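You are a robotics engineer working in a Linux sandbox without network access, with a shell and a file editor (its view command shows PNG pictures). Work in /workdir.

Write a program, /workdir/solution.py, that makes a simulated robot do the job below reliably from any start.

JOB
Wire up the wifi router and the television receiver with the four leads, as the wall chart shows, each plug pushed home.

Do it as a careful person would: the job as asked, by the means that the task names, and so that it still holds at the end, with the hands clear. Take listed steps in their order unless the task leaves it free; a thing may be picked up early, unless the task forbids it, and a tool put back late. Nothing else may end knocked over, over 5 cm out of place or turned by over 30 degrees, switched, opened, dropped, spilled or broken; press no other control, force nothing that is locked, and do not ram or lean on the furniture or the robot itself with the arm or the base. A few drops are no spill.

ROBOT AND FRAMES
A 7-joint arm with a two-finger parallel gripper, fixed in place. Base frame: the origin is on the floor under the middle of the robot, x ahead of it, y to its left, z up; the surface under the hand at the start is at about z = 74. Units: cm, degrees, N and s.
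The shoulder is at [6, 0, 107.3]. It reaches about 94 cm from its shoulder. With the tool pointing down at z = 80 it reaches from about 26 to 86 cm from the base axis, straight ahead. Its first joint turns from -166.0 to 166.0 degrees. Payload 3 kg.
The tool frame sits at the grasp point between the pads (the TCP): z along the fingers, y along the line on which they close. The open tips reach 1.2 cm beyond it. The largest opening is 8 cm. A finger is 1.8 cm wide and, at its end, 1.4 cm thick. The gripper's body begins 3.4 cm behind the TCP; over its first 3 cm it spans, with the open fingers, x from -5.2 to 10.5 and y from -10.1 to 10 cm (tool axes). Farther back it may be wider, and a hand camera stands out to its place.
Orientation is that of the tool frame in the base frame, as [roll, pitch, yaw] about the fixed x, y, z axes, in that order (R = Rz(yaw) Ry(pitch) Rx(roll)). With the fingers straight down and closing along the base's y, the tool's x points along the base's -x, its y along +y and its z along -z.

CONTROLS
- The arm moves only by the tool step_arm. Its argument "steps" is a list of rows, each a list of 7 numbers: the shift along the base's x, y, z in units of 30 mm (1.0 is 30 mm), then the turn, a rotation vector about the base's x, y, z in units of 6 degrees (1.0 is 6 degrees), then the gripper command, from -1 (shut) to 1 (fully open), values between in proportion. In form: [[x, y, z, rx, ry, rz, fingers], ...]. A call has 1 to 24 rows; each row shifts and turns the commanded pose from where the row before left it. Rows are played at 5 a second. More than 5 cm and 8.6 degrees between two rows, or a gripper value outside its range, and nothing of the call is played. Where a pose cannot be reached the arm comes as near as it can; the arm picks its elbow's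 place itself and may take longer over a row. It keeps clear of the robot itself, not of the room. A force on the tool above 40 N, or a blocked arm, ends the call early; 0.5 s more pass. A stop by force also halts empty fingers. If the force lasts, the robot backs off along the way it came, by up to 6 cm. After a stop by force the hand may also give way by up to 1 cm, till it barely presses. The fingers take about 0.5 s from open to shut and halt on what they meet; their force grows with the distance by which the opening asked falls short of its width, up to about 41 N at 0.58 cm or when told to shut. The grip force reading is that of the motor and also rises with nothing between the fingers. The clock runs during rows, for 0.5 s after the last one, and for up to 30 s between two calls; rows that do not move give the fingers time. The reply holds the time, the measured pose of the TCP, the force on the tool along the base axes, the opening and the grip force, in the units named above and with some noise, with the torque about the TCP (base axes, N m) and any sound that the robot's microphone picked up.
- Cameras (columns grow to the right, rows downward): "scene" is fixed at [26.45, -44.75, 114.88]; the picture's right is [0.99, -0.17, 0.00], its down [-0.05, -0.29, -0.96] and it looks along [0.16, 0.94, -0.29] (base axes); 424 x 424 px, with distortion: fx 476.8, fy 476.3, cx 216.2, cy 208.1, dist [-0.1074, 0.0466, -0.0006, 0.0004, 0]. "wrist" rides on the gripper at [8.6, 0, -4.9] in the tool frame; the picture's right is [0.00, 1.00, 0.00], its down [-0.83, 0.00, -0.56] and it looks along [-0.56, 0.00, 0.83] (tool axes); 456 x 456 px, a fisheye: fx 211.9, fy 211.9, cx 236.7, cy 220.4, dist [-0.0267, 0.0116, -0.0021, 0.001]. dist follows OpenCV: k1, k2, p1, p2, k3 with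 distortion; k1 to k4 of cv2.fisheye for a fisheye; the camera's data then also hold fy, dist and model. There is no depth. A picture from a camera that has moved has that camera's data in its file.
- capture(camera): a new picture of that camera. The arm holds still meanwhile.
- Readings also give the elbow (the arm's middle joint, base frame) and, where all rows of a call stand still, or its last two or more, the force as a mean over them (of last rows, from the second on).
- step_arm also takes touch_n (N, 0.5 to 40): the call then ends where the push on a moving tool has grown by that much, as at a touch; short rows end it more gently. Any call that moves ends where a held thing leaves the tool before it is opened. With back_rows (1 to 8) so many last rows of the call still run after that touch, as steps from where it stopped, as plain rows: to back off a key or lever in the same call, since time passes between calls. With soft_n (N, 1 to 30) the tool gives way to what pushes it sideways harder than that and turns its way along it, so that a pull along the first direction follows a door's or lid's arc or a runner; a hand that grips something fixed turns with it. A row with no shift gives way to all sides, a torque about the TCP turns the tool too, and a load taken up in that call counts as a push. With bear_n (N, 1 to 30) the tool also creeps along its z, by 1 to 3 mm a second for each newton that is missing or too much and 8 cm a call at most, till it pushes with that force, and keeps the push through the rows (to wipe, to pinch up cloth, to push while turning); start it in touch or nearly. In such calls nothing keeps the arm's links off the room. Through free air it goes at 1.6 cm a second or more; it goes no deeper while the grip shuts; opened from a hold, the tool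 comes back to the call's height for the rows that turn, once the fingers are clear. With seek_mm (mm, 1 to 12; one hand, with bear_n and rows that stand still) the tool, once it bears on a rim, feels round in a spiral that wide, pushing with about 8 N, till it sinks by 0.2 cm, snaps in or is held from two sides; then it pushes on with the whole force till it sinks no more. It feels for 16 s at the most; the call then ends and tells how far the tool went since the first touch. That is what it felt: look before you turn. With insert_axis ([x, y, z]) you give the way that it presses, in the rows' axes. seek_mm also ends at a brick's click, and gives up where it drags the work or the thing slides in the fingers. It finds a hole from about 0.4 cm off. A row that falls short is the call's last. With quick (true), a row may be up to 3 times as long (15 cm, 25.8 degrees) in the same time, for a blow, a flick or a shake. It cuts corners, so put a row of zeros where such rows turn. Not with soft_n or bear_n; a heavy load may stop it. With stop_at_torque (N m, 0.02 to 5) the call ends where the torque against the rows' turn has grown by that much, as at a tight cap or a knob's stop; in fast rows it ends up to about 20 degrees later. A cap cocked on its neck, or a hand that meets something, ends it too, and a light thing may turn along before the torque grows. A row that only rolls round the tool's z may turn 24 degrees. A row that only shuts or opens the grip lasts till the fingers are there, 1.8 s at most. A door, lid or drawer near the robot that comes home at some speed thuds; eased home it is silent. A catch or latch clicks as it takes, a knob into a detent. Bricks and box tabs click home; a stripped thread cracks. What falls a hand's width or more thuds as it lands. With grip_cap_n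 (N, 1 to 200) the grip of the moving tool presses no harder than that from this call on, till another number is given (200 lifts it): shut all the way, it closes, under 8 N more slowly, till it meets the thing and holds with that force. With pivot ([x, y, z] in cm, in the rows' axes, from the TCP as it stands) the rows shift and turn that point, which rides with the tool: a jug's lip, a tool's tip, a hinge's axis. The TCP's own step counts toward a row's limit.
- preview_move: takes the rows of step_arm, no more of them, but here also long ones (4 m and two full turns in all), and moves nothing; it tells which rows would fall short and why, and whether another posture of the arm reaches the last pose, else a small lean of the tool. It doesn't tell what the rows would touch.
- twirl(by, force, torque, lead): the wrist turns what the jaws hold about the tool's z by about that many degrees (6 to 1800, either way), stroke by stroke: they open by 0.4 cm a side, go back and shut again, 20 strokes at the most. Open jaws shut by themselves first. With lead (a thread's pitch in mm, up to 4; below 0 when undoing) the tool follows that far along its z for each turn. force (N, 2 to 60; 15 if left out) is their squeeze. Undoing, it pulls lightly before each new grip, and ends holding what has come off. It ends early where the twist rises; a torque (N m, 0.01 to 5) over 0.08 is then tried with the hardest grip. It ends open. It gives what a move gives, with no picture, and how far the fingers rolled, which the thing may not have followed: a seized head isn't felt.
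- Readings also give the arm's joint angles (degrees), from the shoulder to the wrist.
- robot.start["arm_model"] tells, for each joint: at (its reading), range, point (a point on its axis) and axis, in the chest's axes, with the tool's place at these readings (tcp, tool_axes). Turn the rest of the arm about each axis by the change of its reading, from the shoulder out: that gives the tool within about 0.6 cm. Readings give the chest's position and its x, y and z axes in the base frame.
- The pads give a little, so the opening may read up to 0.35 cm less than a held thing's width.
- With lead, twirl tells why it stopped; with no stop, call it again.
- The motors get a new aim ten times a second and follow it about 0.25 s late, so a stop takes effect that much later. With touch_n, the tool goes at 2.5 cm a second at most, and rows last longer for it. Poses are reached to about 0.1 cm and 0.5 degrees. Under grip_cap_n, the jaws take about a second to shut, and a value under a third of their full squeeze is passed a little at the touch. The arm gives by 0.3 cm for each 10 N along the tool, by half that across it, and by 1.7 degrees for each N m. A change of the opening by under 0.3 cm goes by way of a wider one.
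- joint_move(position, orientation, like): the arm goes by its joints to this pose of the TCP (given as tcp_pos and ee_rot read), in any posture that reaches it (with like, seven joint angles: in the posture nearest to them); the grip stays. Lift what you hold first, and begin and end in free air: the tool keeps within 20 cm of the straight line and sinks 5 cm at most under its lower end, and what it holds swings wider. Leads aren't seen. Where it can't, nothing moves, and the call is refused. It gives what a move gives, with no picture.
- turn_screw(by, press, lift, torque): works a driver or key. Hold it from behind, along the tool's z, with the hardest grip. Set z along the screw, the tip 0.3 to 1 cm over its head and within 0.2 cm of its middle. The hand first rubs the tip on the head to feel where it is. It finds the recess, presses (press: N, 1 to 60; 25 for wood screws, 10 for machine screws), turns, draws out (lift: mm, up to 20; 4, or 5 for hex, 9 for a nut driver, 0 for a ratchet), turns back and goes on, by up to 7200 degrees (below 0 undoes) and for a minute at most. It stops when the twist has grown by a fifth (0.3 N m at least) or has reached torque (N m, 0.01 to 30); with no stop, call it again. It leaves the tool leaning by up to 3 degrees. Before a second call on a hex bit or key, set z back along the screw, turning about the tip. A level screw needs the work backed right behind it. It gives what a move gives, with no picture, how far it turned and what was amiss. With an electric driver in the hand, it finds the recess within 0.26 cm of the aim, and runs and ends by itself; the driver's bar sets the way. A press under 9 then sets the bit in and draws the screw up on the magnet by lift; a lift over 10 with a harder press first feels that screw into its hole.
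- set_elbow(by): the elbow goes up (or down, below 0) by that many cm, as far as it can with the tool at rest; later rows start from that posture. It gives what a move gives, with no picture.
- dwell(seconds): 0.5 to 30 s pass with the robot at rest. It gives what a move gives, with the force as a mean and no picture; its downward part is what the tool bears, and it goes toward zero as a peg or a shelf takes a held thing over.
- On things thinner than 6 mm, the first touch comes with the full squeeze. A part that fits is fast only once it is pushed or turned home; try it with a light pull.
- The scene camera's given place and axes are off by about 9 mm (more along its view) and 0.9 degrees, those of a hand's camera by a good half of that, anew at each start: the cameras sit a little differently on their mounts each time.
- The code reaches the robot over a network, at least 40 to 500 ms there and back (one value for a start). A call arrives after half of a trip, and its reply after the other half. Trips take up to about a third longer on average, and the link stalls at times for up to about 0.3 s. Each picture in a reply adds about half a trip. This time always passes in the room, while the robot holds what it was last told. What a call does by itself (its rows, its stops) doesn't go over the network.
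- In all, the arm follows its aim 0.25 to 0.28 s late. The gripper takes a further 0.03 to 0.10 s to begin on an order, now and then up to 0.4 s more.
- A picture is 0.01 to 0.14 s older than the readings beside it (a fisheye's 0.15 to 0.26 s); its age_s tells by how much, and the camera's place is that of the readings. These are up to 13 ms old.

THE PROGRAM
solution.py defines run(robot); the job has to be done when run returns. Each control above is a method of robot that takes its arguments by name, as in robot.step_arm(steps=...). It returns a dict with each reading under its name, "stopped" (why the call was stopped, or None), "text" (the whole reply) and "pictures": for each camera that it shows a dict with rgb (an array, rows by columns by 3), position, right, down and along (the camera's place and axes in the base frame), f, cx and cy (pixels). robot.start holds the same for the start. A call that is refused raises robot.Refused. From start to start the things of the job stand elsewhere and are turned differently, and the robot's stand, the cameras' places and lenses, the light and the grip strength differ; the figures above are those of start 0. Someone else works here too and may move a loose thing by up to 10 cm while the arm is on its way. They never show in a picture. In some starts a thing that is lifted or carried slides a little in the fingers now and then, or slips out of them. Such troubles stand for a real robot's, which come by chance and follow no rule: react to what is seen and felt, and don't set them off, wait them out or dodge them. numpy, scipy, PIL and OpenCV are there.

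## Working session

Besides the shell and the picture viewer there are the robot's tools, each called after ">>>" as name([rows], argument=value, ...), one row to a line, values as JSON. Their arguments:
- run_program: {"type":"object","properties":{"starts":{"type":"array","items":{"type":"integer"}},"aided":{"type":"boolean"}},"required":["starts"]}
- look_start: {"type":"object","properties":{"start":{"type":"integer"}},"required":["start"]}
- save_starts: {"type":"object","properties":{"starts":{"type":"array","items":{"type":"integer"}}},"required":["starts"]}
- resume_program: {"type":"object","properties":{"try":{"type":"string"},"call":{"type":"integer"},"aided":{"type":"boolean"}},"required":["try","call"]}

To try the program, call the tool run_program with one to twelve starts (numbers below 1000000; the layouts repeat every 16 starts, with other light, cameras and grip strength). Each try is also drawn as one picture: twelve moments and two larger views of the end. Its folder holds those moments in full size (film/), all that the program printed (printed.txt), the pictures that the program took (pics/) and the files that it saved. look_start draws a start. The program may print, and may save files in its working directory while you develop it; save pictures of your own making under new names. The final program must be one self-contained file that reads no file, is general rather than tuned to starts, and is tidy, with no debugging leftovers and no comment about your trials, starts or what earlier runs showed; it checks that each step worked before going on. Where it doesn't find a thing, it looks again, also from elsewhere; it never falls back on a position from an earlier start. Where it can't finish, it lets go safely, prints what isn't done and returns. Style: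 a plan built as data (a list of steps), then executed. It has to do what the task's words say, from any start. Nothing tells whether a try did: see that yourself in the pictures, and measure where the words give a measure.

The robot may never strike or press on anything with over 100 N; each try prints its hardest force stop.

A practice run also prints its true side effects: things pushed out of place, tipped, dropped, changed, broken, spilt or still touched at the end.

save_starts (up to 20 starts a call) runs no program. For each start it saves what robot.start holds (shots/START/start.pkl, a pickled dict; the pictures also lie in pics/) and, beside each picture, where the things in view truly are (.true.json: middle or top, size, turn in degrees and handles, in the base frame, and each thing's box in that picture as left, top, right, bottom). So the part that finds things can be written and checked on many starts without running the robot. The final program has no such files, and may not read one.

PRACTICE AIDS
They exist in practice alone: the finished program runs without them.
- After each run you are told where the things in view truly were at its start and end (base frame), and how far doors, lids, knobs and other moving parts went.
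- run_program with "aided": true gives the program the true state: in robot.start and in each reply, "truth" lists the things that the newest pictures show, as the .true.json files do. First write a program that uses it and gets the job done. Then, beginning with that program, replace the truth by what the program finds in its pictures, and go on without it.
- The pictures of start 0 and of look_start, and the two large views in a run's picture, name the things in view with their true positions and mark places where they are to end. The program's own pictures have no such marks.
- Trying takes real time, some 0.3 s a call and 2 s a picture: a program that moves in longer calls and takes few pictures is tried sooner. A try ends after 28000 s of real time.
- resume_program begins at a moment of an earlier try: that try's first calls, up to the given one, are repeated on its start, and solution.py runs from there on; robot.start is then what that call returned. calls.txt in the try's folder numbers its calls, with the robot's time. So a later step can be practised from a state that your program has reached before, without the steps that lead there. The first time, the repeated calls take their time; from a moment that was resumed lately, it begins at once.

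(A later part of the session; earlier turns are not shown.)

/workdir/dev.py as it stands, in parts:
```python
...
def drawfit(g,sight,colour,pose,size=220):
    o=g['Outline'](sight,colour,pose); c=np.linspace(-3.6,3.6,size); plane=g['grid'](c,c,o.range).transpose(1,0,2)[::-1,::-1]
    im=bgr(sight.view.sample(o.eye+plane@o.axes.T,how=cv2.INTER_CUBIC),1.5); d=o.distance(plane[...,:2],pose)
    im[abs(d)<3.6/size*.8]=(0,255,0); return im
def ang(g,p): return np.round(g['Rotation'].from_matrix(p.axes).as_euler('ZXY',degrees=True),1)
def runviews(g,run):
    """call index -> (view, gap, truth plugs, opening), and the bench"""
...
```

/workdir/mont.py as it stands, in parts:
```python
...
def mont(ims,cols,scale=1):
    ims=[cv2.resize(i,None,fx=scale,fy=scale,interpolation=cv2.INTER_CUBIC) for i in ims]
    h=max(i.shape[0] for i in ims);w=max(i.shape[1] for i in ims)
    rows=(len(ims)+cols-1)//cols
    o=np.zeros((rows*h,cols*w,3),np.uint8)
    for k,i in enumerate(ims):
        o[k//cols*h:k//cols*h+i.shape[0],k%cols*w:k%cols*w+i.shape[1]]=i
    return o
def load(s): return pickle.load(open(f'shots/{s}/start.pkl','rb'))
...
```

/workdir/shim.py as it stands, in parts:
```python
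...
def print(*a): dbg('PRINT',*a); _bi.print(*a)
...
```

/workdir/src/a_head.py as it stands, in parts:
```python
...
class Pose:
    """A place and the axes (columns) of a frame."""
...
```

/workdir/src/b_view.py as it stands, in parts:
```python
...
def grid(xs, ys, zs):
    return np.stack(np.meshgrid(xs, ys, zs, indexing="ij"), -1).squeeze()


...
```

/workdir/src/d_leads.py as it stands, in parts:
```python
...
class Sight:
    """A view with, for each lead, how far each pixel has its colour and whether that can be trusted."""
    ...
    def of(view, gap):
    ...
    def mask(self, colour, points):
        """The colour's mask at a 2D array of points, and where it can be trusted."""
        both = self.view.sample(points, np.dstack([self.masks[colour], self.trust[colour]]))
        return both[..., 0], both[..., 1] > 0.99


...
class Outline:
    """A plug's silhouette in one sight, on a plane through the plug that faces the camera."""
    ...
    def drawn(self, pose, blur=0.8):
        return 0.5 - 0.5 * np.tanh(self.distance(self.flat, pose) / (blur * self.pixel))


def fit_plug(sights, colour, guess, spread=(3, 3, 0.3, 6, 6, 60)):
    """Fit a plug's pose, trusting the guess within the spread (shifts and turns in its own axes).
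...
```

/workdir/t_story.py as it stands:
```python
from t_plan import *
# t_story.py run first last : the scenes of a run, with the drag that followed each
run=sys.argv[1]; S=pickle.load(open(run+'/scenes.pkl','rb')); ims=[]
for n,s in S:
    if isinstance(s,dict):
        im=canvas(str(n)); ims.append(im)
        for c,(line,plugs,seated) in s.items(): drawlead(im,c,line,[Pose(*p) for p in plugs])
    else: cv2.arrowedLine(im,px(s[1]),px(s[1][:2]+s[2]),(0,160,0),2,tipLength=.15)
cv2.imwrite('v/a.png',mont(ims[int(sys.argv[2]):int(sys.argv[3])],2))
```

>>> run_program(starts=[75,91,70,56,51,58,44,45,33,50,55,78])

```text
start 75: the program ran to its end; ended at 1068 s after 498 calls; force stops 0; side effects: none; picture: runs/015_start75/film.png
truly, at the start (base frame, cm): yellow lead middle [46.6, 20.7, 74.3]; yellow plug middle [46.3, 35.1, 74.7], turned -50.0 degrees; yellow plug middle [63.0, 15.1, 74.7], turned -50.0 degrees; blue lead middle [21.5, 39.8, 74.3]; blue plug middle [16.0, 56.7, 74.7], turned -29.0 degrees; blue plug middle [38.8, 44.1, 74.7], turned -29.0 degrees; red lead middle [19.2, 43.4, 74.3]; red plug middle [23.4, 52.6, 74.6], turned -57.0 degrees; red plug middle [29.4, 43.4, 74.6], turned -57.0 degrees; black lead middle [36.2, 20.9, 74.3]; black plug middle [41.2, 29.9, 74.6], turned -62.0 degrees; black plug middle [46.4, 20.2, 74.7], turned -62.0 degrees
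truly, at the end (base frame, cm): yellow lead middle [23.4, 50.8, 75.9]; yellow plug middle [22.9, 65.7, 77.6], turned -45.0 degrees; yellow plug middle [41.3, 47.3, 77.6], turned -45.0 degrees; blue lead middle [49.2, 22.7, 75.5]; blue plug middle [48.3, 40.2, 77.6], turned -45.0 degrees; blue plug middle [66.7, 21.8, 77.6], turned -45.0 degrees; red lead middle [27.8, 48.6, 76.0]; red plug middle [29.8, 58.4, 77.6], turned -44.0 degrees; red plug middle [37.6, 50.7, 77.6], turned -45.0 degrees; black lead middle [49.6, 26.5, 76.2]; black plug middle [51.7, 36.4, 77.4], turned -45.0 degrees; black plug middle [59.5, 28.7, 77.6], turned -45.0 degrees
Done: all eight plugs are home.

start 91: the program ran to its end; ended at 1922 s after 1099 calls; force stops 0; side effects: none; picture: runs/015_start91/film.png
truly, at the start (base frame, cm): yellow lead middle [46.6, 20.7, 74.3]; yellow plug middle [46.3, 35.1, 74.7], turned -50.0 degrees; yellow plug middle [63.0, 15.1, 74.7], turned -50.0 degrees; blue lead middle [21.5, 39.8, 74.3]; blue plug middle [16.0, 56.7, 74.7], turned -29.0 degrees; blue plug middle [38.8, 44.1, 74.7], turned -29.0 degrees; red lead middle [19.2, 43.4, 74.3]; red plug middle [23.4, 52.6, 74.6], turned -57.0 degrees; red plug middle [29.4, 43.4, 74.6], turned -57.0 degrees; black lead middle [36.2, 20.9, 74.3]; black plug middle [41.2, 29.9, 74.6], turned -62.0 degrees; black plug middle [46.4, 20.2, 74.7], turned -62.0 degrees
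truly, at the end (base frame, cm): yellow lead middle [23.8, 49.8, 76.3]; yellow plug middle [22.8, 65.4, 77.7], turned -40.0 degrees; yellow plug middle [41.2, 47.3, 77.6], turned -45.0 degrees; blue lead middle [49.0, 22.6, 75.4]; blue plug middle [48.3, 40.2, 77.6], turned -45.0 degrees; blue plug middle [66.7, 21.8, 77.6], turned -45.0 degrees; red lead middle [27.7, 48.6, 76.1]; red plug middle [29.8, 58.5, 77.6], turned -45.0 degrees; red plug middle [37.6, 50.7, 77.6], turned -45.0 degrees; black lead middle [20.0, 58.8, 76.3]; black plug middle [29.8, 53.7, 75.9], turned -76.0 degrees; black plug middle [15.6, 50.2, 74.8], turned -171.0 degrees
black lead: the black plug is not where it was; looking again
black lead: the black plug is not where it was; looking again
Could not connect the black lead (panel SCREEN to receiver VIDEO): its plugs are not both home
yellow lead: the yellow plug is not where it was; looking again
yellow lead: the yellow plug is not where it was; looking again
yellow lead: the yellow plug is not where it was; looking again
yellow lead: the yellow plug is not where it was; looking again
black lead: the black plug is not where it was; looking again
black lead: a place is out of reach; looking again
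black lead: a place is out of reach; looking again
black lead: a place is out of reach; looking again
black lead: a place is out of reach; looking again
black lead: a place is out of reach; looking again
black lead: a place is out of reach; looking again
black lead: a place is out of reach; looking again
Could not check the black lead (panel SCREEN to receiver VIDEO): its plugs are not both home
Not done: the black plug is not seen home in panel SCREEN; the black plug is not seen home in receiver VIDEO

start 70: the program ran to its end; ended at 1023 s after 466 calls; force stops 0; side effects: none; picture: runs/015_start70/film.png
truly, at the start (base frame, cm): yellow lead middle [27.6, 25.0, 74.1]; yellow plug middle [27.5, 42.7, 74.7], turned -47.0 degrees; yellow plug middle [45.4, 23.8, 74.7], turned -46.0 degrees; blue lead middle [13.9, 42.3, 74.3]; blue plug middle [14.2, 60.1, 74.7], turned -48.0 degrees; blue plug middle [31.6, 40.8, 74.7], turned -48.0 degrees; red lead middle [16.5, 54.1, 74.3]; red plug middle [20.1, 64.2, 74.6], turned -54.0 degrees; red plug middle [26.5, 55.2, 74.6], turned -54.0 degrees; black lead middle [34.1, 35.1, 74.3]; black plug middle [37.6, 45.3, 74.6], turned -56.0 degrees; black plug middle [43.7, 36.2, 74.6], turned -56.0 degrees
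truly, at the end (base frame, cm): yellow lead middle [13.1, 58.5, 75.4]; yellow plug middle [12.3, 76.3, 77.6], turned -45.0 degrees; yellow plug middle [30.6, 57.9, 77.6], turned -45.0 degrees; blue lead middle [38.5, 33.0, 75.5]; blue plug middle [37.7, 50.8, 77.6], turned -45.0 degrees; blue plug middle [56.1, 32.4, 77.6], turned -45.0 degrees; red lead middle [17.1, 58.9, 76.8]; red plug middle [19.2, 69.1, 77.6], turned -45.0 degrees; red plug middle [27.0, 61.3, 77.7], turned -45.0 degrees; black lead middle [39.8, 36.5, 76.7]; black plug middle [41.1, 47.1, 77.6], turned -45.0 degrees; black plug middle [48.9, 39.3, 77.6], turned -44.0 degrees
Done: all eight plugs are home.

start 56: the program ran to its end; ended at 768 s after 421 calls; force stops 0; side effects: none; picture: runs/015_start56/film.png
truly, at the start (base frame, cm): yellow lead middle [45.5, 17.6, 74.4]; yellow plug middle [44.6, 35.4, 74.8], turned -44.0 degrees; yellow plug middle [63.3, 17.3, 74.7], turned -44.0 degrees; blue lead middle [13.7, 39.1, 74.1]; blue plug middle [17.9, 56.4, 74.7], turned -61.0 degrees; blue plug middle [30.7, 33.7, 74.7], turned -61.0 degrees; red lead middle [27.0, 38.8, 74.3]; red plug middle [24.8, 48.8, 74.6], turned -20.0 degrees; red plug middle [35.2, 45.0, 74.6], turned -20.0 degrees; black lead middle [40.4, 29.4, 74.3]; black plug middle [41.8, 39.5, 74.6], turned -41.0 degrees; black plug middle [50.1, 32.3, 74.6], turned -41.0 degrees
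truly, at the end (base frame, cm): yellow lead middle [23.6, 48.0, 75.3]; yellow plug middle [22.9, 65.6, 77.5], turned -45.0 degrees; yellow plug middle [41.3, 47.3, 77.6], turned -45.0 degrees; blue lead middle [49.1, 22.5, 75.4]; blue plug middle [48.3, 40.2, 77.6], turned -45.0 degrees; blue plug middle [66.7, 21.8, 77.7], turned -45.0 degrees; red lead middle [27.6, 48.5, 76.6]; red plug middle [29.8, 58.5, 77.6], turned -45.0 degrees; red plug middle [37.6, 50.7, 77.6], turned -45.0 degrees; black lead middle [49.5, 26.6, 76.9]; black plug middle [51.7, 36.5, 77.7], turned -45.0 degrees; black plug middle [59.5, 28.8, 77.6], turned -45.0 degrees
Done: all eight plugs are home.

start 51: the program ran to its end; ended at 757 s after 352 calls; force stops 0; side effects: none; picture: runs/015_start51/film.png
truly, at the start (base frame, cm): yellow lead middle [31.4, 16.3, 74.2]; yellow plug middle [28.7, 33.9, 74.7], turned -38.0 degrees; yellow plug middle [49.1, 17.8, 74.7], turned -38.0 degrees; blue lead middle [5.7, 44.4, 74.3]; blue plug middle [7.2, 62.2, 74.7], turned -52.0 degrees; blue plug middle [23.3, 41.7, 74.7], turned -52.0 degrees; red lead middle [15.2, 46.4, 74.3]; red plug middle [16.1, 56.6, 74.6], turned -38.0 degrees; red plug middle [24.8, 49.8, 74.6], turned -38.0 degrees; black lead middle [37.1, 21.8, 74.3]; black plug middle [37.4, 32.0, 74.6], turned -35.0 degrees; black plug middle [46.5, 25.8, 74.6], turned -35.0 degrees
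truly, at the end (base frame, cm): yellow lead middle [12.9, 51.7, 75.4]; yellow plug middle [12.3, 69.2, 77.6], turned -45.0 degrees; yellow plug middle [30.6, 50.8, 77.6], turned -45.0 degrees; blue lead middle [38.5, 26.0, 75.5]; blue plug middle [37.7, 43.7, 77.6], turned -45.0 degrees; blue plug middle [56.1, 25.4, 77.6], turned -45.0 degrees; red lead middle [17.0, 52.1, 76.6]; red plug middle [19.2, 62.0, 77.6], turned -45.0 degrees; red plug middle [27.0, 54.2, 77.6], turned -45.0 degrees; black lead middle [39.0, 30.1, 76.7]; black plug middle [41.1, 40.1, 77.6], turned -45.0 degrees; black plug middle [48.9, 32.3, 77.6], turned -45.0 degrees
Done: all eight plugs are home.

start 58: the program ran to its end; ended at 867 s after 400 calls; force stops 0; side effects: none; picture: runs/015_start58/film.png
truly, at the start (base frame, cm): yellow lead middle [46.3, 14.7, 74.2]; yellow plug middle [38.8, 30.8, 74.7], turned -22.0 degrees; yellow plug middle [62.9, 21.1, 74.7], turned -22.0 degrees; blue lead middle [22.4, 50.9, 74.3]; blue plug middle [22.1, 68.7, 74.7], turned -46.0 degrees; blue plug middle [40.2, 50.0, 74.7], turned -46.0 degrees; red lead middle [24.7, 51.7, 74.3]; red plug middle [28.1, 61.3, 74.6], turned -52.0 degrees; red plug middle [34.8, 52.6, 74.6], turned -52.0 degrees; black lead middle [47.1, 25.9, 74.3]; black plug middle [52.7, 34.4, 74.6], turned -66.0 degrees; black plug middle [57.2, 24.3, 74.6], turned -66.0 degrees
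truly, at the end (base frame, cm): yellow lead middle [27.0, 51.6, 75.5]; yellow plug middle [26.4, 69.1, 77.7], turned -44.0 degrees; yellow plug middle [44.8, 50.8, 77.6], turned -45.0 degrees; blue lead middle [52.6, 26.1, 75.4]; blue plug middle [51.9, 43.7, 77.6], turned -45.0 degrees; blue plug middle [70.2, 25.4, 77.6], turned -45.0 degrees; red lead middle [31.1, 52.0, 76.9]; red plug middle [33.4, 62.0, 77.6], turned -45.0 degrees; red plug middle [41.1, 54.2, 77.7], turned -45.0 degrees; black lead middle [53.1, 30.1, 76.7]; black plug middle [55.2, 40.1, 77.6], turned -45.0 degrees; black plug middle [63.0, 32.3, 77.6], turned -45.0 degrees
Done: all eight plugs are home.

start 44: the program ran to its end; ended at 703 s after 353 calls; force stops 0; side effects: none; picture: runs/015_start44/film.png
truly, at the start (base frame, cm): yellow lead middle [42.1, 29.4, 74.3]; yellow plug middle [44.6, 47.0, 74.7], turned -55.0 degrees; yellow plug middle [59.5, 25.7, 74.7], turned -55.0 degrees; blue lead middle [16.8, 58.0, 74.3]; blue plug middle [24.9, 73.8, 74.7], turned -74.0 degrees; blue plug middle [32.0, 48.8, 74.7], turned -74.0 degrees; red lead middle [23.3, 54.6, 74.3]; red plug middle [25.8, 64.5, 74.6], turned -47.0 degrees; red plug middle [33.3, 56.5, 74.6], turned -47.0 degrees; black lead middle [47.4, 34.7, 74.3]; black plug middle [50.7, 44.4, 74.6], turned -51.0 degrees; black plug middle [57.6, 35.8, 74.6], turned -51.0 degrees
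truly, at the end (base frame, cm): yellow lead middle [27.1, 58.6, 75.4]; yellow plug middle [26.4, 76.3, 77.6], turned -45.0 degrees; yellow plug middle [44.8, 57.9, 77.6], turned -45.0 degrees; blue lead middle [52.7, 33.1, 75.5]; blue plug middle [51.8, 50.8, 77.6], turned -45.0 degrees; blue plug middle [70.3, 32.4, 77.6], turned -44.0 degrees; red lead middle [31.2, 59.1, 76.7]; red plug middle [33.4, 69.1, 77.6], turned -45.0 degrees; red plug middle [41.1, 61.3, 77.6], turned -45.0 degrees; black lead middle [53.1, 37.2, 76.7]; black plug middle [55.2, 47.1, 77.6], turned -45.0 degrees; black plug middle [63.0, 39.3, 77.6], turned -45.0 degrees
Done: all eight plugs are home.

start 45: the program ran to its end; ended at 761 s after 426 calls; force stops 0; side effects: none; picture: runs/015_start45/film.png
truly, at the start (base frame, cm): yellow lead middle [34.4, 22.4, 74.3]; yellow plug middle [37.0, 40.0, 74.7], turned -55.0 degrees; yellow plug middle [51.8, 18.6, 74.7], turned -55.0 degrees; blue lead middle [7.8, 51.8, 74.3]; blue plug middle [14.9, 68.1, 74.7], turned -70.0 degrees; blue plug middle [23.6, 43.6, 74.7], turned -70.0 degrees; red lead middle [17.1, 47.8, 74.3]; red plug middle [17.7, 58.0, 74.6], turned -35.0 degrees; red plug middle [26.6, 51.6, 74.6], turned -35.0 degrees; black lead middle [45.6, 24.5, 74.3]; black plug middle [47.6, 34.5, 74.6], turned -44.0 degrees; black plug middle [55.5, 26.8, 74.6], turned -44.0 degrees
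truly, at the end (base frame, cm): yellow lead middle [16.4, 55.2, 75.4]; yellow plug middle [15.8, 72.7, 77.6], turned -45.0 degrees; yellow plug middle [34.2, 54.3, 77.6], turned -45.0 degrees; blue lead middle [42.0, 29.5, 75.4]; blue plug middle [41.3, 47.3, 77.6], turned -45.0 degrees; blue plug middle [59.6, 28.9, 77.6], turned -46.0 degrees; red lead middle [20.6, 55.6, 76.8]; red plug middle [22.7, 65.5, 77.6], turned -45.0 degrees; red plug middle [30.5, 57.7, 77.6], turned -45.0 degrees; black lead middle [42.5, 33.7, 76.8]; black plug middle [44.6, 43.6, 77.7], turned -45.0 degrees; black plug middle [52.4, 35.8, 77.6], turned -45.0 degrees
Done: all eight plugs are home.

start 33: the program ran to its end; ended at 724 s after 356 calls; force stops 0; side effects: none; picture: runs/015_start33/film.png
truly, at the start (base frame, cm): yellow lead middle [52.1, 13.1, 74.3]; yellow plug middle [48.7, 30.5, 74.7], turned -36.0 degrees; yellow plug middle [69.8, 15.3, 74.7], turned -36.0 degrees; blue lead middle [28.1, 27.5, 73.3]; blue plug middle [20.5, 43.6, 74.7], turned -22.0 degrees; blue plug middle [44.6, 33.8, 74.7], turned -22.0 degrees; red lead middle [28.8, 37.4, 74.3]; red plug middle [28.5, 47.6, 74.6], turned -31.0 degrees; red plug middle [38.0, 42.0, 74.6], turned -31.0 degrees; black lead middle [58.5, 17.9, 74.3]; black plug middle [57.1, 28.0, 74.6], turned -25.0 degrees; black plug middle [67.1, 23.4, 74.6], turned -25.0 degrees
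truly, at the end (base frame, cm): yellow lead middle [30.7, 47.8, 75.4]; yellow plug middle [29.9, 65.7, 77.6], turned -45.0 degrees; yellow plug middle [48.3, 47.3, 77.7], turned -45.0 degrees; blue lead middle [56.2, 22.4, 75.4]; blue plug middle [55.4, 40.2, 77.6], turned -45.0 degrees; blue plug middle [73.8, 21.8, 77.6], turned -45.0 degrees; red lead middle [34.7, 48.5, 76.8]; red plug middle [36.9, 58.5, 77.6], turned -45.0 degrees; red plug middle [44.7, 50.7, 77.6], turned -45.0 degrees; black lead middle [56.6, 26.6, 76.2]; black plug middle [58.8, 36.5, 77.6], turned -45.0 degrees; black plug middle [66.5, 28.7, 77.4], turned -45.0 degrees
Done: all eight plugs are home.

start 50: the program ran to its end; ended at 794 s after 380 calls; force stops 1, the hardest at 40 N; side effects: none; picture: runs/015_start50/film.png
truly, at the start (base frame, cm): yellow lead middle [41.7, 28.2, 74.3]; yellow plug middle [45.1, 45.6, 74.7], turned -58.0 degrees; yellow plug middle [58.9, 23.6, 74.7], turned -58.0 degrees; blue lead middle [21.8, 46.9, 74.3]; blue plug middle [20.6, 64.9, 74.7], turned -43.0 degrees; blue plug middle [39.4, 47.0, 74.7], turned -44.0 degrees; red lead middle [20.6, 45.4, 74.6]; red plug middle [19.1, 55.6, 74.6], turned -24.0 degrees; red plug middle [29.5, 50.7, 74.6], turned -26.0 degrees; black lead middle [48.2, 28.5, 74.3]; black plug middle [50.8, 38.4, 74.6], turned -47.0 degrees; black plug middle [58.3, 30.3, 74.6], turned -47.0 degrees; folded yellow t-shirt middle [54.8, -23.8, 77.0], turned -44.0 degrees; folded yellow t-shirt middle [54.8, -23.3, 75.0], turned -46.0 degrees
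truly, at the end (base frame, cm): yellow lead middle [23.7, 55.0, 75.4]; yellow plug middle [22.9, 72.7, 77.6], turned -45.0 degrees; yellow plug middle [41.3, 54.3, 77.6], turned -45.0 degrees; blue lead middle [49.3, 29.4, 75.3]; blue plug middle [48.3, 47.3, 77.6], turned -45.0 degrees; blue plug middle [66.7, 28.9, 77.6], turned -45.0 degrees; red lead middle [27.6, 55.6, 76.7]; red plug middle [29.8, 65.5, 77.6], turned -45.0 degrees; red plug middle [37.6, 57.7, 77.6], turned -45.0 degrees; black lead middle [49.6, 33.6, 76.2]; black plug middle [51.7, 43.6, 77.6], turned -44.0 degrees; black plug middle [59.5, 35.7, 77.5], turned -44.0 degrees
Done: all eight plugs are home.

start 55: the program ran to its end; ended at 770 s after 380 calls; force stops 0; side effects: none; picture: runs/015_start55/film.png
truly, at the start (base frame, cm): yellow lead middle [41.7, 11.1, 74.3]; yellow plug middle [41.0, 28.4, 74.7], turned -47.0 degrees; yellow plug middle [60.1, 10.8, 74.7], turned -49.0 degrees; blue lead middle [16.2, 37.6, 74.3]; blue plug middle [14.3, 55.3, 74.7], turned -41.0 degrees; blue plug middle [34.0, 38.4, 74.7], turned -41.0 degrees; red lead middle [22.3, 34.1, 74.3]; red plug middle [18.9, 43.7, 74.6], turned -13.0 degrees; red plug middle [29.6, 41.2, 74.6], turned -13.0 degrees; black lead middle [39.8, 12.5, 74.4]; black plug middle [40.8, 22.5, 74.6], turned -39.0 degrees; black plug middle [49.1, 16.3, 74.6], turned -35.0 degrees
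truly, at the end (base frame, cm): yellow lead middle [23.7, 40.8, 75.5]; yellow plug middle [22.9, 58.6, 77.7], turned -45.0 degrees; yellow plug middle [41.3, 40.2, 77.6], turned -45.0 degrees; blue lead middle [49.2, 15.4, 75.4]; blue plug middle [48.3, 33.1, 77.6], turned -45.0 degrees; blue plug middle [66.7, 14.7, 77.6], turned -45.0 degrees; red lead middle [27.6, 41.5, 76.7]; red plug middle [29.8, 51.4, 77.6], turned -45.0 degrees; red plug middle [37.6, 43.6, 77.6], turned -45.0 degrees; black lead middle [49.5, 19.5, 76.8]; black plug middle [51.7, 29.5, 77.7], turned -46.0 degrees; black plug middle [59.5, 21.6, 77.6], turned -45.0 degrees
Done: all eight plugs are home.

start 78: the program ran to its end; ended at 794 s after 425 calls; force stops 0; side effects: none; picture: runs/015_start78/film.png
truly, at the start (base frame, cm): yellow lead middle [32.4, 26.3, 74.3]; yellow plug middle [31.7, 44.1, 74.7], turned -45.0 degrees; yellow plug middle [50.2, 25.8, 74.7], turned -45.0 degrees; blue lead middle [14.2, 54.8, 74.3]; blue plug middle [13.0, 70.7, 74.7], turned -48.0 degrees; blue plug middle [30.5, 51.6, 74.7], turned -48.0 degrees; red lead middle [8.5, 43.9, 74.3]; red plug middle [14.4, 52.3, 74.7], turned -68.0 degrees; red plug middle [18.6, 42.1, 74.6], turned -68.0 degrees; black lead middle [31.6, 29.2, 74.3]; black plug middle [32.7, 39.4, 74.6], turned -39.0 degrees; black plug middle [41.3, 32.5, 74.6], turned -39.0 degrees
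truly, at the end (base frame, cm): yellow lead middle [13.0, 58.5, 75.4]; yellow plug middle [12.2, 76.3, 77.7], turned -45.0 degrees; yellow plug middle [30.6, 57.9, 77.6], turned -45.0 degrees; blue lead middle [39.6, 34.9, 75.4]; blue plug middle [37.7, 50.8, 77.6], turned -45.0 degrees; blue plug middle [56.1, 32.4, 77.6], turned -45.0 degrees; red lead middle [17.0, 59.1, 76.8]; red plug middle [19.2, 69.0, 77.7], turned -45.0 degrees; red plug middle [27.0, 61.3, 77.6], turned -45.0 degrees; black lead middle [38.9, 37.2, 76.8]; black plug middle [41.1, 47.1, 77.6], turned -45.0 degrees; black plug middle [48.9, 39.4, 77.7], turned -45.0 degrees
Done: all eight plugs are home.
```

```bash
cd /workdir; cut -c1-200 runs/015_start91/dbg.txt | head -64; python t_story.py runs/015_start91 2 14
```

```text
bench [45.79, 44.79, 74.03] shoulder [3.6, -59.8]
[37 53s] scene red -21,-10,0.6/-12,-0,-2 -11,-12,0.6/-12,1,1 | bla 7,-13,0.4/-16,-2,-24 18,-17,0.5/-16,2,18 | yel 7,-7,0.7/-5,1,-5 33,-9,0.7/-6,0,-5 | blu -29,-13,0.8/17,0,10 -5,-5,0.8/16,2,5 ['yel>bl
[43 64s] plug red 1 [-10.6, -12.4] -12.0 err None
[51 85s] push panel POWER True True 1.21 [0.05, -0.03, 0.0]
[68 107s] scene red -22,-9,0.6/26,1,-4 IN | bla 7,-13,0.5/-16,-1,-23 18,-17,0.5/-16,2,17 | yel 7,-7,0.7/-5,1,-6 33,-9,0.7/-5,2,-6 | blu -30,-13,0.8/17,0,10 -4,-5,0.8/16,2,4 ['yel>bla']
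[74 118s] plug red 0 [-22.0, -9.2] 26.0 err None
[82 138s] push router POWER True True 1.2 [0.04, -0.02, -0.02]
[98 158s] scene red IN IN | bla 7,-13,0.5/-17,-1,-24 18,-17,0.5/-16,2,17 | yel 7,-7,0.8/-5,2,-5 33,-9,0.7/-6,0,-6 | blu -30,-13,0.8/17,-0,10 -4,-5,0.8/16,2,4 ['yel>bla']
   hindered black 1 False move yellow still_on_top [-0.5, 11.1, 4.1, 10.6, 6.4, 3.0]
[98 158s] drag ('yellow', [13.4, -16.8, 0.3], -48, 4.0, [19.1, -11.0])
[122 205s] scene red IN IN | bla 7,-14,0.5/-17,1,-20 20,-18,0.5/-24,1,-6 | yel 16,-20,0.9/34,2,-5 40,-11,0.8/47,5,-15 | blu -29,-13,0.8/17,0,10 -4,-5,0.8/16,2,4 ['yel>bla']
   hindered black 1 False move yellow still_on_top [0.8, 11.6, 3.8, 9.4, 5.6, 3.0]
[122 205s] drag ('yellow', [30.1, -24.4, 0.3], -32, 4.0, [8.0, 0.0])
[145 248s] scene red IN IN | bla 7,-14,0.5/-6,1,-21 22,-19,0.5/-29,0,-12 | yel 19,-22,0.9/55,-2,-4 41,-10,0.8/83,13,-8 | blu -29,-13,0.8/17,-0,10 -4,-5,0.8/16,2,4 ['yel>bla']
   hindered black 1 False move yellow still_on_top [1.3, 12.3, 3.7, 8.1, 5.1, 3.0]
[145 248s] drag ('yellow', [22.6, -24.3, 0.6], 42, 4.0, [6.0, 0.0])
[168 290s] scene red IN IN | bla 7,-14,0.5/-6,1,-20 23,-19,0.5/-34,1,-10 | yel 26,-21,1.3/42,11,5 41,-10,0.9/91,13,-5 | blu -30,-13,0.8/17,0,9 -4,-5,0.8/16,2,4 []
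[174 300s] plug black 0 [7.4, -13.5] -6.0 err None
[182 321s] push panel SCREEN True True 1.98 [0.07, 0.14, 0.01]
[199 344s] scene red IN IN | bla IN 23,-18,0.4/-69,3,12 | yel 26,-21,1.4/38,12,3 41,-9,0.8/92,13,-5 | blu -29,-13,0.8/17,0,10 -4,-5,0.8/16,2,4 []
   hindered black 1 False move black still_awkward [-0.6, 7.7, 4.4, 9.3, 1.1, 3.0]
[199 344s] drag ('black', [18.8, -19.7, 0.3], -70, 4.0, [-2.8, -2.8])
[221 383s] scene red IN IN | bla IN 20,-21,0.3/-86,1,14 | yel 26,-21,0.8/38,4,4 41,-9,0.8/91,12,-4 | blu -29,-13,0.8/17,0,10 -4,-5,0.8/16,2,4 []
   hindered black 1 False move black still_awkward [2.9, 10.8, 2.5, 6.3, -0.6, 3.0]
[221 383s] drag ('black', [13.9, -21.7, 0.3], -85, 4.0, [-1.9, -0.5])
[244 424s] scene red IN IN | bla IN 18,-21,0.4/-85,0,14 | yel 26,-21,0.8/38,4,5 41,-10,0.8/91,13,-6 | blu -29,-13,0.8/17,0,9 -4,-5,0.8/16,2,4 []
   hindered black 1 False move black still_awkward [4.8, 10.9, 2.0, 6.1, -0.5, 3.0]
[244 424s] drag ('black', [10.3, -21.9, 0.3], 86, 4.0, [1.7, 1.0])
     posture 258 [89.0, -2.0, -40.0, 151.0, -5.0, 20.0, 8.0] [69.0, -2.0, -20.0, 152.0, -4.0, 20.0, 7.0] None
[270 471s] scene red IN IN | bla IN 20,-22,0.4/-92,2,11 | yel 26,-21,0.8/38,4,4 41,-10,0.8/91,11,-4 | blu -29,-13,0.8/17,0,10 -4,-5,0.8/16,2,5 []
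   hindered black 1 False move black still_awkward [2.8, 11.1, 2.3, 6.0, -1.2, 3.0]
[270 471s] drag ('black', [7.7, -19.2, 0.4], 17, 4.0, [-3.0, 5.2])
[293 512s] scene red IN IN | bla IN 17,-19,0.3/-84,-0,16 | yel 26,-21,0.8/38,4,5 41,-10,0.9/92,13,-6 | blu -29,-13,0.8/17,0,10 -4,-5,0.8/16,2,5 []
   hindered black 1 False move black still_awkward [6.2, 8.5, 2.9, 8.5, -0.4, 3.0]
[293 512s] drag ('black', [4.5, -17.3, 0.5], 11, 4.0, [3.9, 1.0])
[316 551s] scene red IN IN | bla IN 21,-19,0.4/-84,1,20 | yel 26,-21,0.8/38,4,4 41,-9,0.8/92,13,-5 | blu -30,-13,0.8/17,1,9 -4,-5,0.8/16,2,4 []
   hindered black 1 False move black still_awkward [1.9, 8.2, 3.8, 8.8, -0.4, 3.0]
[316 551s] drag ('black', [6.5, -14.9, 1.2], 35, 4.0, [-1.0, 3.9])
[338 589s] scene red IN IN | bla IN 19,-17,0.3/-79,3,18 | yel 26,-21,0.8/38,4,5 41,-9,0.9/91,12,-5 | blu -29,-13,0.8/17,0,9 -5,-5,0.8/16,1,5 []
PRINT black lead: the black plug is not where it was; looking again
     posture 348 [101.0, -2.0, -52.0, 152.0, -7.0, 20.0, 10.0] [67.0, -2.0, -18.0, 152.0, -3.0, 20.0, 7.0] None
[362 628s] scene red IN IN | bla IN 19,-17,0.3/-80,1,18 | yel 26,-21,0.8/38,4,5 41,-9,0.9/91,11,-3 | blu -30,-13,0.8/17,0,10 -4,-5,0.8/16,2,4 []
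PRINT black lead: the black plug is not where it was; looking again
[383 660s] scene red IN IN | bla IN 19,-17,0.3/-79,1,18 | yel 26,-21,0.8/38,4,4 41,-9,0.8/91,12,-4 | blu -29,-13,0.8/16,1,9 -4,-5,0.8/15,2,4 []
PRINT Could not connect the black lead (panel SCREEN to receiver VIDEO): its plugs are not both home
[389 672s] plug yellow 0 [26.0, -21.1] 38.0 err None
[400 720s] push router WAN True True 1.51 [0.02, -0.03, -0.01]
[416 740s] scene red IN IN | bla IN 7,-20,0.7/-110,0,0 | yel IN -0,-23,0.8/-54,1,-4 | blu -30,-13,0.8/17,1,9 -5,-5,0.8/13,2,5 ['yel>blu', 'yel>blu']
   hindered yellow 1 False move yellow still_awkward [0.3, 13.4, -0.1, 4.3, 2.6, 3.0]
     posture 419 [83.0, -2.0, -34.0, 152.0, -4.0, 20.0, 8.0] [58.0, -1.0, -9.0, 152.0, -2.0, 20.0, 7.0] None
[419 749s] drag ('yellow', [-24.7, -16.4, 0.5], 93, 4.0, [-13.5, 3.6])
[442 791s] scene red IN IN | bla IN 7,-20,0.7/-110,0,0 | yel IN -12,-25,0.9/-80,-1,-3 | blu -30,-12,0.7/7,-2,7 -5,-5,0.8/12,2,6 ['yel>blu', 'yel>blu']
   hindered yellow 1 False move blue still_beside [-1.3, 14.1, 0.8, 2.9, -0.0, 3.0]
[442 791s] drag ('blue', [-29.1, -18.8, 0.3], 5, 0.3, [-10.0, 0.0])
[464 829s] scene red IN IN | bla IN 7,-20,0.7/-110,0,0 | yel IN -14,-25,0.8/-66,6,-8 | blu -39,-13,0.8/3,-3,1 -6,-6,0.8/-26,0,8 ['yel>blu', 'yel>blu']
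PRINT yellow lead: the yellow plug is not where it was; looking again
[486 861s] scene red IN IN | bla IN 7,-20,0.7/-110,0,0 | yel IN -14,-25,0.7/-66,6,-7 | blu -39,-13,0.8/4,-4,10 -6,-6,0.8/-26,1,11 ['yel>blu', 'yel>blu']
PRINT yellow lead: the yellow plug is not where it was; looking again
[507 891s] scene red IN IN | bla IN 7,-20,0.7/-117,0,0 | yel IN -14,-25,0.8/-66,6,-8 | blu -39,-13,0.7/3,-2,15 -6,-6,0.8/-25,1,10 ['yel>blu', 'yel>blu']
   hindered yellow 1 True move yellow still_awkward [1.7, 14.9, 0.9, 2.2, 1.4, 3.0]
[507 891s] drag ('yellow', [-19.6, -27.9, 0.5], 113, 4.0, [8.7, 5.0])
[530 936s] scene red IN IN | bla IN 7,-20,0.7/-117,0,0 | yel IN -6,-20,0.7/-67,2,1 | blu -36,-12,0.7/0,-1,7 -6,-6,0.8/-25,1,10 ['yel>blu', 'yel>blu']
PRINT yellow lead: the yellow plug is not where it was; looking again
[551 965s] scene red IN IN | bla IN 7,-20,0.7/-107,0,0 | yel IN -6,-20,0.8/-67,3,1 | blu -36,-12,0.7/0,-1,4 -6,-6,0.8/-26,1,10 ['yel>blu', 'yel>blu']
```

View /workdir/v/a.png

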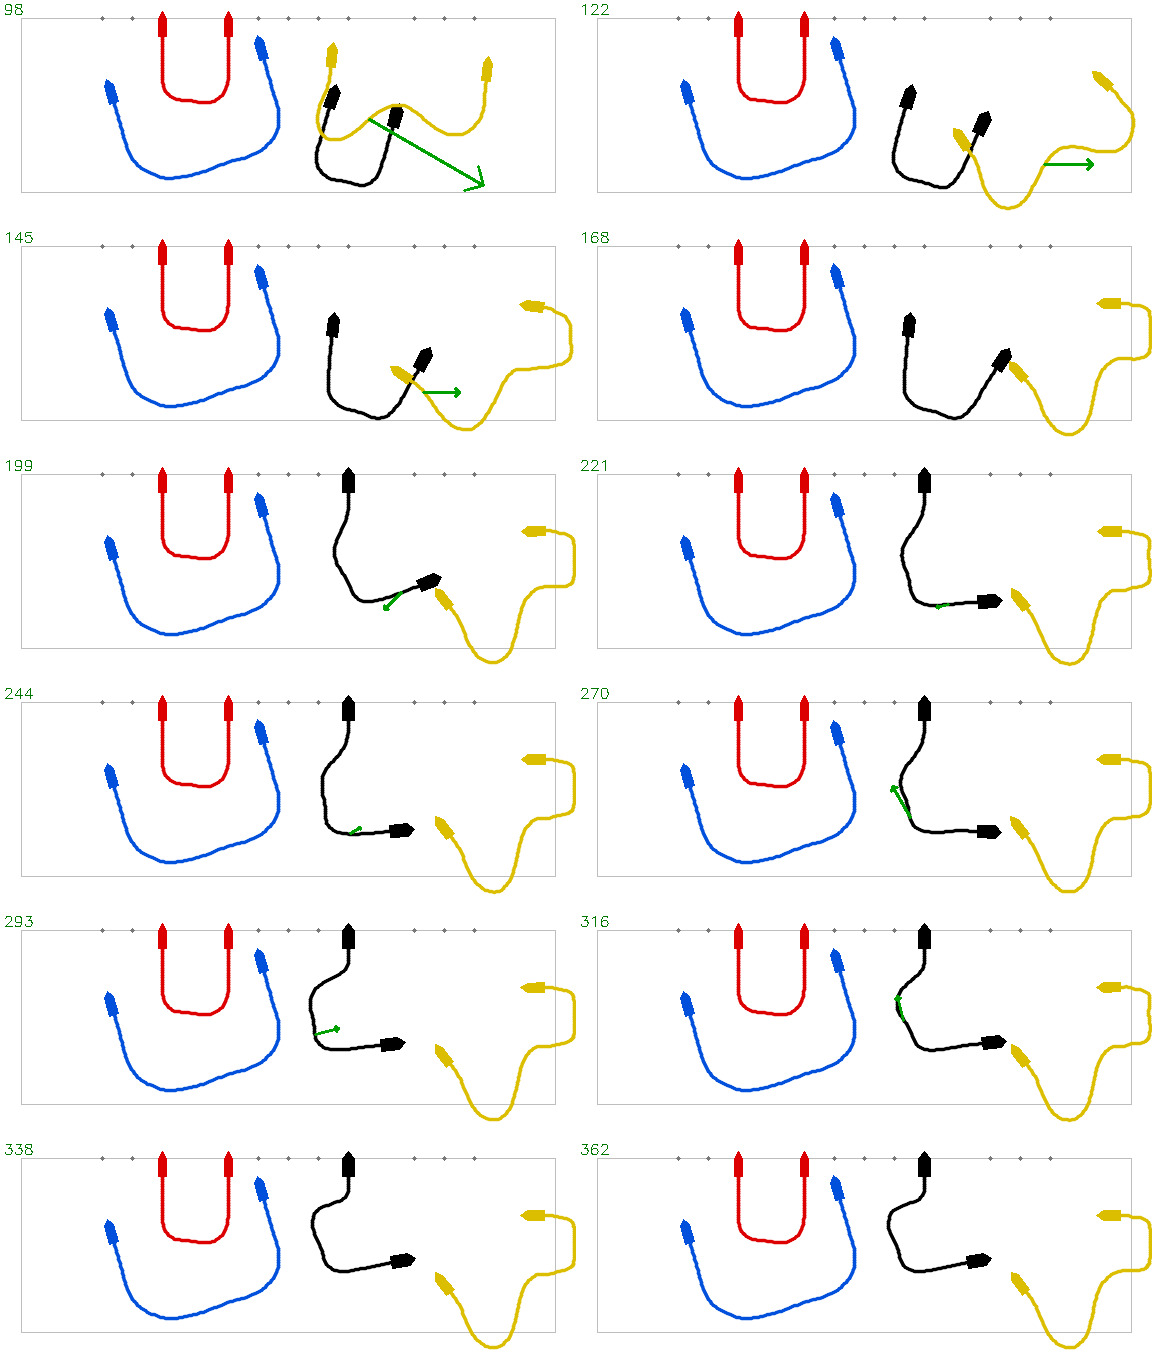

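```bash
cd /workdir && grep -v scene runs/015_start50/dbg.txt | cut -c1-220; echo; grep -h "VIDEO\|SCREEN" runs/015_start75/dbg.txt runs/015_start33/dbg.txt
```

```text
bench [45.8, 51.66, 73.96] shoulder [8.4, -64.7]
[43 76s] plug black 0 [13.0, -5.7] -3.0 err None
[51 99s] push panel SCREEN True True 2.01 [-0.1, 0.14, 0.03]
[74 140s] plug black 1 [23.8, -5.8] -19.0 err None
[82 162s] push receiver VIDEO True True 2.02 [-0.09, 0.17, -0.14]
[105 199s] plug red 1 [-10.8, -12.2] 19.0 err None
[113 222s] push panel POWER True True 1.19 [-0.11, -0.05, 0.03]
[136 262s] plug red 0 [-23.2, -14.8] 55.0 err None
[144 290s] push router POWER True True 1.21 [-0.12, -0.11, 0.03]
   hindered yellow 0 False move blue still_shut_in [1.3, -0.4, 11.3, 22.2, 6.8, 3.0]
[161 316s] drag ('blue', [-20.5, -24.8, 0.5], 78, 4.0, [-3.5, -2.0])
   hindered yellow 0 False move yellow still_awkward [1.4, -0.4, 11.3, 22.2, 6.8, 3.0]
[183 363s] drag ('yellow', [2.8, -9.4, 0.4], -12, 4.0, [-0.0, -4.0])
[212 421s] plug yellow 0 [3.7, -8.9] -12.0 err None
[222 463s] push router WAN True True 1.55 [-0.12, 0.0, -0.03]
[245 501s] plug yellow 1 [2.1, -12.3] -38.0 err None
[253 526s] push panel WIFI True True 1.56 [-0.12, 0.07, -0.0]
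   hindered blue 1 False move blue still_awkward [-1.0, 3.4, 9.7, 18.3, 6.6, 3.0]
[270 553s] drag ('blue', [-6.5, -23.5, 0.3], -49, 4.0, [34.0, 0.0])
   hindered blue 1 False move blue still_awkward [-0.8, 2.5, 8.5, 15.2, 2.6, -3.0]
[294 612s] drag ('blue', [22.1, -25.4, 0.7], 85, 4.0, [5.2, -3.0])
     ! 297 stopped in row 10: the force on the tool passed its limit at 40 N (the readings are from after the stop); the commanded pose is now the measured one
[323 674s] plug blue 1 [26.0, -14.7] 46.0 err None
[331 698s] push receiver LAN True True 1.5 [-0.08, 0.05, -0.03]
[354 735s] plug blue 0 [2.5, -16.5] 27.0 err None
[362 761s] push panel FILMS True True 1.51 [-0.09, 0.02, -0.01]
PRINT Done: all eight plugs are home.

[137 280s] push receiver VIDEO True True 2.01 [0.03, 0.1, 0.01]
[167 340s] push panel SCREEN True True 2.0 [0.1, 0.08, -0.09]
[51 95s] push panel SCREEN True True 2.0 [0.02, 0.3, -0.04]
[104 198s] push receiver VIDEO True True 1.97 [0.04, 0.1, -0.13]
PRESS panel SCREEN -0.22499999999999976 -0.19999999999999973
[126 244s] push panel SCREEN True False 2.0 [-0.04, -0.01, 0.07]
```

```bash
cd /workdir && cut -c1-190 runs/015_start91/dbg.txt | tail -n +65 | sed 's/red IN IN | //' | grep -v "^     posture" | head -70; ls -la runs/015_start91/rec.pkl; cat > t_loc.py <<'E'
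from t_plan import *
# t_loc.py run colour end scene_call... : redo the close look that followed those scenes
run,colour,end=sys.argv[1],sys.argv[2],int(sys.argv[3]); V,B=runviews(g,run); S={n:s for n,s in pickle.load(open(run+'/scenes.pkl','rb')) if isinstance(s,dict)}; ims=[]
for n in map(int,sys.argv[4:]):
    plug=Pose(*S[n][colour][1][end]); ks=[k for k in V if k>n][:3]; sights=[Sight.of(*V[k][:2]) for k in ks]
    seen,ov=fit_plug(sights,colour,plug,(1,1,.3,6,6,20))
    each=[round(float(np.minimum(a,o.mask).sum()/(np.maximum(a,o.mask).sum()+20)),2) for o in (Outline(s,colour,seen) for s in sights) for a in [o.drawn(seen)]]
    print(n,ks,plug.at.round(1),ang(g,plug),seen.at.round(1),ang(g,seen),round(ov,2),each)
    for s in sights:
        o=Outline(s,colour,seen); c=np.linspace(-3.6,3.6,190); plane=grid(c,c,o.range).transpose(1,0,2)[::-1,::-1]
        m,t=s.mask(colour,o.eye+plane@o.axes.T); ims+=[drawfit(g,s,colour,seen,190),np.dstack([m*255,m*255,np.maximum(m*255,~t*120)]).astype(np.uint8)]
cv2.imwrite('v/a.png',mont(ims,6))
E
python t_loc.py runs/015_start91 black 1 338; cp v/a.png v/b.png; python t_loc.py runs/015_start91 yellow 1 464 530;  python -c "
import cv2,numpy as np; cv2.imwrite('v/a.png',np.vstack([cv2.imread('v/b.png'),cv2.imread('v/a.png')]))"
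```

```text
PRINT yellow lead: the yellow plug is not where it was; looking again
[573 996s] scene bla IN 7,-20,0.7/-110,0,0 | yel IN -6,-20,0.8/-67,3,0 | blu -36,-12,0.8/0,-1,2 -6,-6,0.8/-26,1,10 ['yel>blu', 'yel>blu']
   hindered yellow 1 True move yellow still_awkward [1.9, 10.1, 1.7, 7.0, 1.3, 3.0]
[576 1005s] drag ('yellow', [-21.3, -18.2, 0.4], 28, 4.0, [5.8, -1.6])
[598 1040s] scene bla IN 7,-20,0.7/-114,0,0 | yel IN -3,-18,0.7/-45,1,6 | blu -35,-12,0.7/-2,-2,1 -6,-6,0.8/-26,1,9 ['yel>blu']
[604 1050s] plug yellow 1 [-2.6, -18.2] -45.0 err None
[612 1073s] push panel WIFI True True 1.51 [0.02, -0.0, -0.13]
[629 1096s] scene bla IN 7,-21,0.4/-119,3,5 | yel IN IN | blu -36,-12,0.7/-2,-1,6 -6,-6,0.8/-26,0,14 ['yel>blu']
PRESS router WAN 0.12500000000000056 0.15000000000000058
[634 1116s] push router WAN True False 1.53 [0.06, -0.04, 0.05]
[651 1137s] scene bla IN 7,-20,0.7/-112,0,0 | yel IN IN | blu -36,-12,0.6/-2,-2,6 -6,-6,0.8/-26,1,14 ['yel>blu']
   hindered blue 1 False move black still_shut_in [-1.5, -0.5, 8.7, 21.3, 5.4, -3.0]
[651 1137s] drag ('black', [0.5, -9.2, 1.3], -28, 4.0, [9.7, -2.6])
     ! 661 heard: pop
[674 1179s] scene bla 31,-16,1.0/-76,0,0 26,-24,0.7/-99,0,0 | yel IN IN | blu -35,-12,0.7/-2,-2,6 -6,-6,0.7/-26,1,13 ['yel>blu']
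   hindered blue 1 False move black still_shut_in [-1.5, -0.5, 8.7, 21.3, 5.4, -3.0]
[674 1179s] drag ('black', [20.4, -15.0, 1.3], -79, 4.0, [-6.9, -4.0])
[696 1222s] scene bla 19,-18,0.9/-74,2,19 16,-26,0.4/-89,3,1 | yel IN IN | blu -35,-12,0.7/-2,-2,6 -6,-6,0.6/-26,1,14 ['yel>blu']
   hindered blue 1 False move blue still_awkward [-1.5, -0.6, 8.7, 21.3, 5.4, -3.0]
[696 1222s] drag ('blue', [-9.7, -16.9, 0.3], -26, 0.3, [5.0, -8.7])
[718 1261s] scene bla 19,-18,0.9/-74,1,19 16,-26,0.4/-89,5,2 | yel IN IN | blu -35,-12,0.7/19,-1,-9 -3,-14,0.7/-1,-0,5 []
[724 1270s] plug blue 1 [-3.2, -13.9] -2.0 err None
[734 1310s] push receiver LAN True True 1.49 [0.06, 0.13, 0.02]
[750 1330s] scene bla 19,-18,0.7/-77,2,20 16,-26,0.4/-89,3,1 | yel IN IN | blu -2,-10,0.9/26,3,3 IN ['red>yel', 'red>yel', 'blu>bla']
[756 1339s] plug blue 0 [-2.3, -9.9] 26.0 err None
[764 1361s] push panel FILMS True True 1.52 [0.04, 0.05, 0.01]
[781 1384s] scene bla 19,-17,0.6/-79,-13,20 15,-26,0.4/-96,-3,1 | yel IN IN | blu IN IN ['red>yel', 'red>yel', 'blu>bla']
   hindered black 0 False move black still_awkward [-1.3, 6.6, 4.2, 10.4, 0.1, 3.0]
[781 1384s] drag ('black', [6.2, -18.6, 2.1], -33, 0.3, [-26.0, 0.0])
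[804 1428s] scene bla -7,-14,0.5/-59,-1,3 -11,-27,0.5/-103,2,0 | yel IN IN | blu IN IN ['red>yel', 'red>yel']
   hindered black 1 False move black still_awkward [9.9, 16.5, -0.6, 0.2, -2.3, 3.0]
[804 1428s] drag ('black', [-17.4, -25.8, 0.5], 74, 4.0, [-5.2, 3.0])
[827 1469s] scene bla -10,-14,0.7/-69,-1,-31 -16,-25,0.5/-104,-3,4 | yel IN IN | blu IN IN ['red>yel', 'red>yel']
   hindered black 1 False move black still_awkward [7.3, 13.8, 1.8, 2.8, -2.4, 3.0]
[827 1469s] drag ('black', [-21.7, -14.6, 2.4], -53, 4.0, [-3.0, -5.2])
[850 1510s] scene bla -20,-5,1.9/-72,0,0 -26,-16,0.7/-93,0,0 | yel IN IN | blu IN IN ['red>bla', 'red>yel', 'red>yel', 'bla>yel', 'bla>yel', 'bla>yel']
   hindered black 1 False move black still_awkward [-1.3, 5.2, 8.2, 11.8, -1.6, -3.0]
PRINT black lead: the black plug is not where it was; looking again
[872 1543s] scene bla -17,-6,2.9/-87,0,0 -26,-16,0.8/-128,-11,-4 | yel -31,-2,3.6/2,-5,8 IN | blu IN IN ['bla>red', 'red>yel', 'red>yel', 'bla>yel', 'bla>yel', 'bla>yel']
   hindered black 1 False move yellow still_beside [-0.9, 5.3, 8.3, 12.0, -5.1, 3.0]
[872 1543s] drag ('yellow', [-24.8, -12.6, 0.5], -39, 0.3, [13.9, -8.0])
   DRAG SHORT [-16.6, -17.3, 1.5]
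[895 1583s] scene bla -18,-5,1.7/-71,-36,-59 -25,-17,0.7/-125,4,-8 | yel IN IN | blu IN IN ['bla>red', 'yel>red', 'yel>red', 'bla>yel', 'yel>bla']
   hindered black 1 False move black still_awkward [-1.5, 6.9, 7.2, 10.2, -4.8, -3.0]
     ! 898 out of reach, approached as far as the arm can: row 2 (row 2: the arm would meet the robot's body; short by 1.6 cm and 0.0 degrees)
[901 1593s] plug black 1 [-25.1, -17.6] -127.0 err None
     ! 902 out of reach, approached as far as the arm can: row 1 (row 1: the arm would meet the robot's body; short by 0.7 cm and 4.0 degrees)
PRINT black lead: a place is out of reach; looking again
     ! 903 out of reach, approached as far as the arm can: row 1 (row 1: the arm would meet the robot's body; short by 2.0 cm and 0.0 degrees)
     ! 904 out of reach, approached as far as the arm can: row 1 (row 1: the arm would meet the robot's body; short by 2.0 cm and 0.0 degrees)
     ! 905 out of reach, approached as far as the arm can: row 1 (row 1: the arm would meet the robot's body; short by 2.7 cm and 0.0 degrees)
[921 1625s] scene bla -17,-5,3.0/-79,0,0 -25,-17,0.7/-125,4,-9 | yel IN IN | blu IN IN ['bla>red', 'yel>red', 'yel>red', 'bla>yel', 'yel>bla']
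   hindered black 1 False move black still_awkward [-1.5, 6.9, 7.2, 10.2, -4.7, -3.0]
     ! 924 out of reach, approached as far as the arm can: row 2 (row 2: the arm would meet the robot's body; short by 1.1 cm and 0.0 degrees)
[927 1635s] plug black 1 [-25.1, -17.6] -127.0 err None
     ! 928 out of reach, approached as far as the arm can: row 1 (row 1: the arm would meet the robot's body; short by 0.8 cm and 4.0 degrees)
PRINT black lead: a place is out of reach; looking again
     ! 929 out of reach, approached as far as the arm can: row 1 (row 1: the arm would meet the robot's body; short by 1.8 cm and 0.0 degrees)
     ! 930 out of reach, approached as far as the arm can: row 1 (row 1: the arm would meet the robot's body; short by 2.0 cm and 0.0 degrees)
     ! 931 out of reach, approached as far as the arm can: row 1 (row 1: the arm would meet the robot's body; short by 2.6 cm and 0.0 degrees)
[947 1666s] scene bla -18,-5,3.1/-75,0,0 -25,-17,0.7/-126,4,-11 | yel IN IN | blu IN IN ['bla>red', 'yel>red', 'yel>red', 'bla>yel', 'yel>bla']
   hindered black 1 True move black still_awkward [-1.4, 6.9, 7.2, 10.2, -4.8, -3.0]
     ! 950 out of reach, approached as far as the arm can: row 2 (row 2: the arm would meet the robot's body; short by 1.5 cm and 0.0 degrees)
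[953 1677s] plug black 1 [-25.1, -17.6] -127.0 err None
     ! 954 out of reach, approached as far as the arm can: row 1 (row 1: the arm would meet the robot's body; short by 0.8 cm and 4.0 degrees)
PRINT black lead: a place is out of reach; looking again
     ! 955 out of reach, approached as far as the arm can: row 1 (row 1: the arm would meet the robot's body; short by 1.8 cm and 0.0 degrees)
     ! 956 out of reach, approached as far as the arm can: row 1 (row 1: the arm would meet the robot's body; short by 2.0 cm and 0.0 degrees)
     ! 957 out of reach, approached as far as the arm can: row 1 (row 1: the arm would meet the robot's body; short by 3.5 cm and 0.0 degrees)
[973 1708s] scene bla -18,-5,1.7/-71,-35,-60 -25,-17,0.7/-125,3,-9 | yel IN IN | blu IN IN ['bla>red', 'yel>red', 'yel>red', 'bla>yel', 'yel>bla']
-rw-r--r-- 1 agent agent 100002483 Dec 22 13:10 runs/015_start91/rec.pkl
338 [340, 342, 344] [ 18.6 -17.1   0.3] [-79.4   2.5  18.1] [ 18.7 -17.2   0.4] [-79.1  -2.1   4.2] 0.55 [0.55, 0.9, 0.91]
464 [466, 468, 470] [-14.1 -25.2   0.8] [-65.7   6.3  -7.7] [-13.9 -25.2   0.6] [-65.5  -2.3  -4.7] 0.6 [0.6, 0.9, 0.91]
530 [532, 534, 536] [ -5.6 -20.4   0.7] [-67.2   2.5   0.6] [ -5.4 -20.3   0.6] [-66.5  -2.3   0.1] 0.64 [0.64, 0.92, 0.92]
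```

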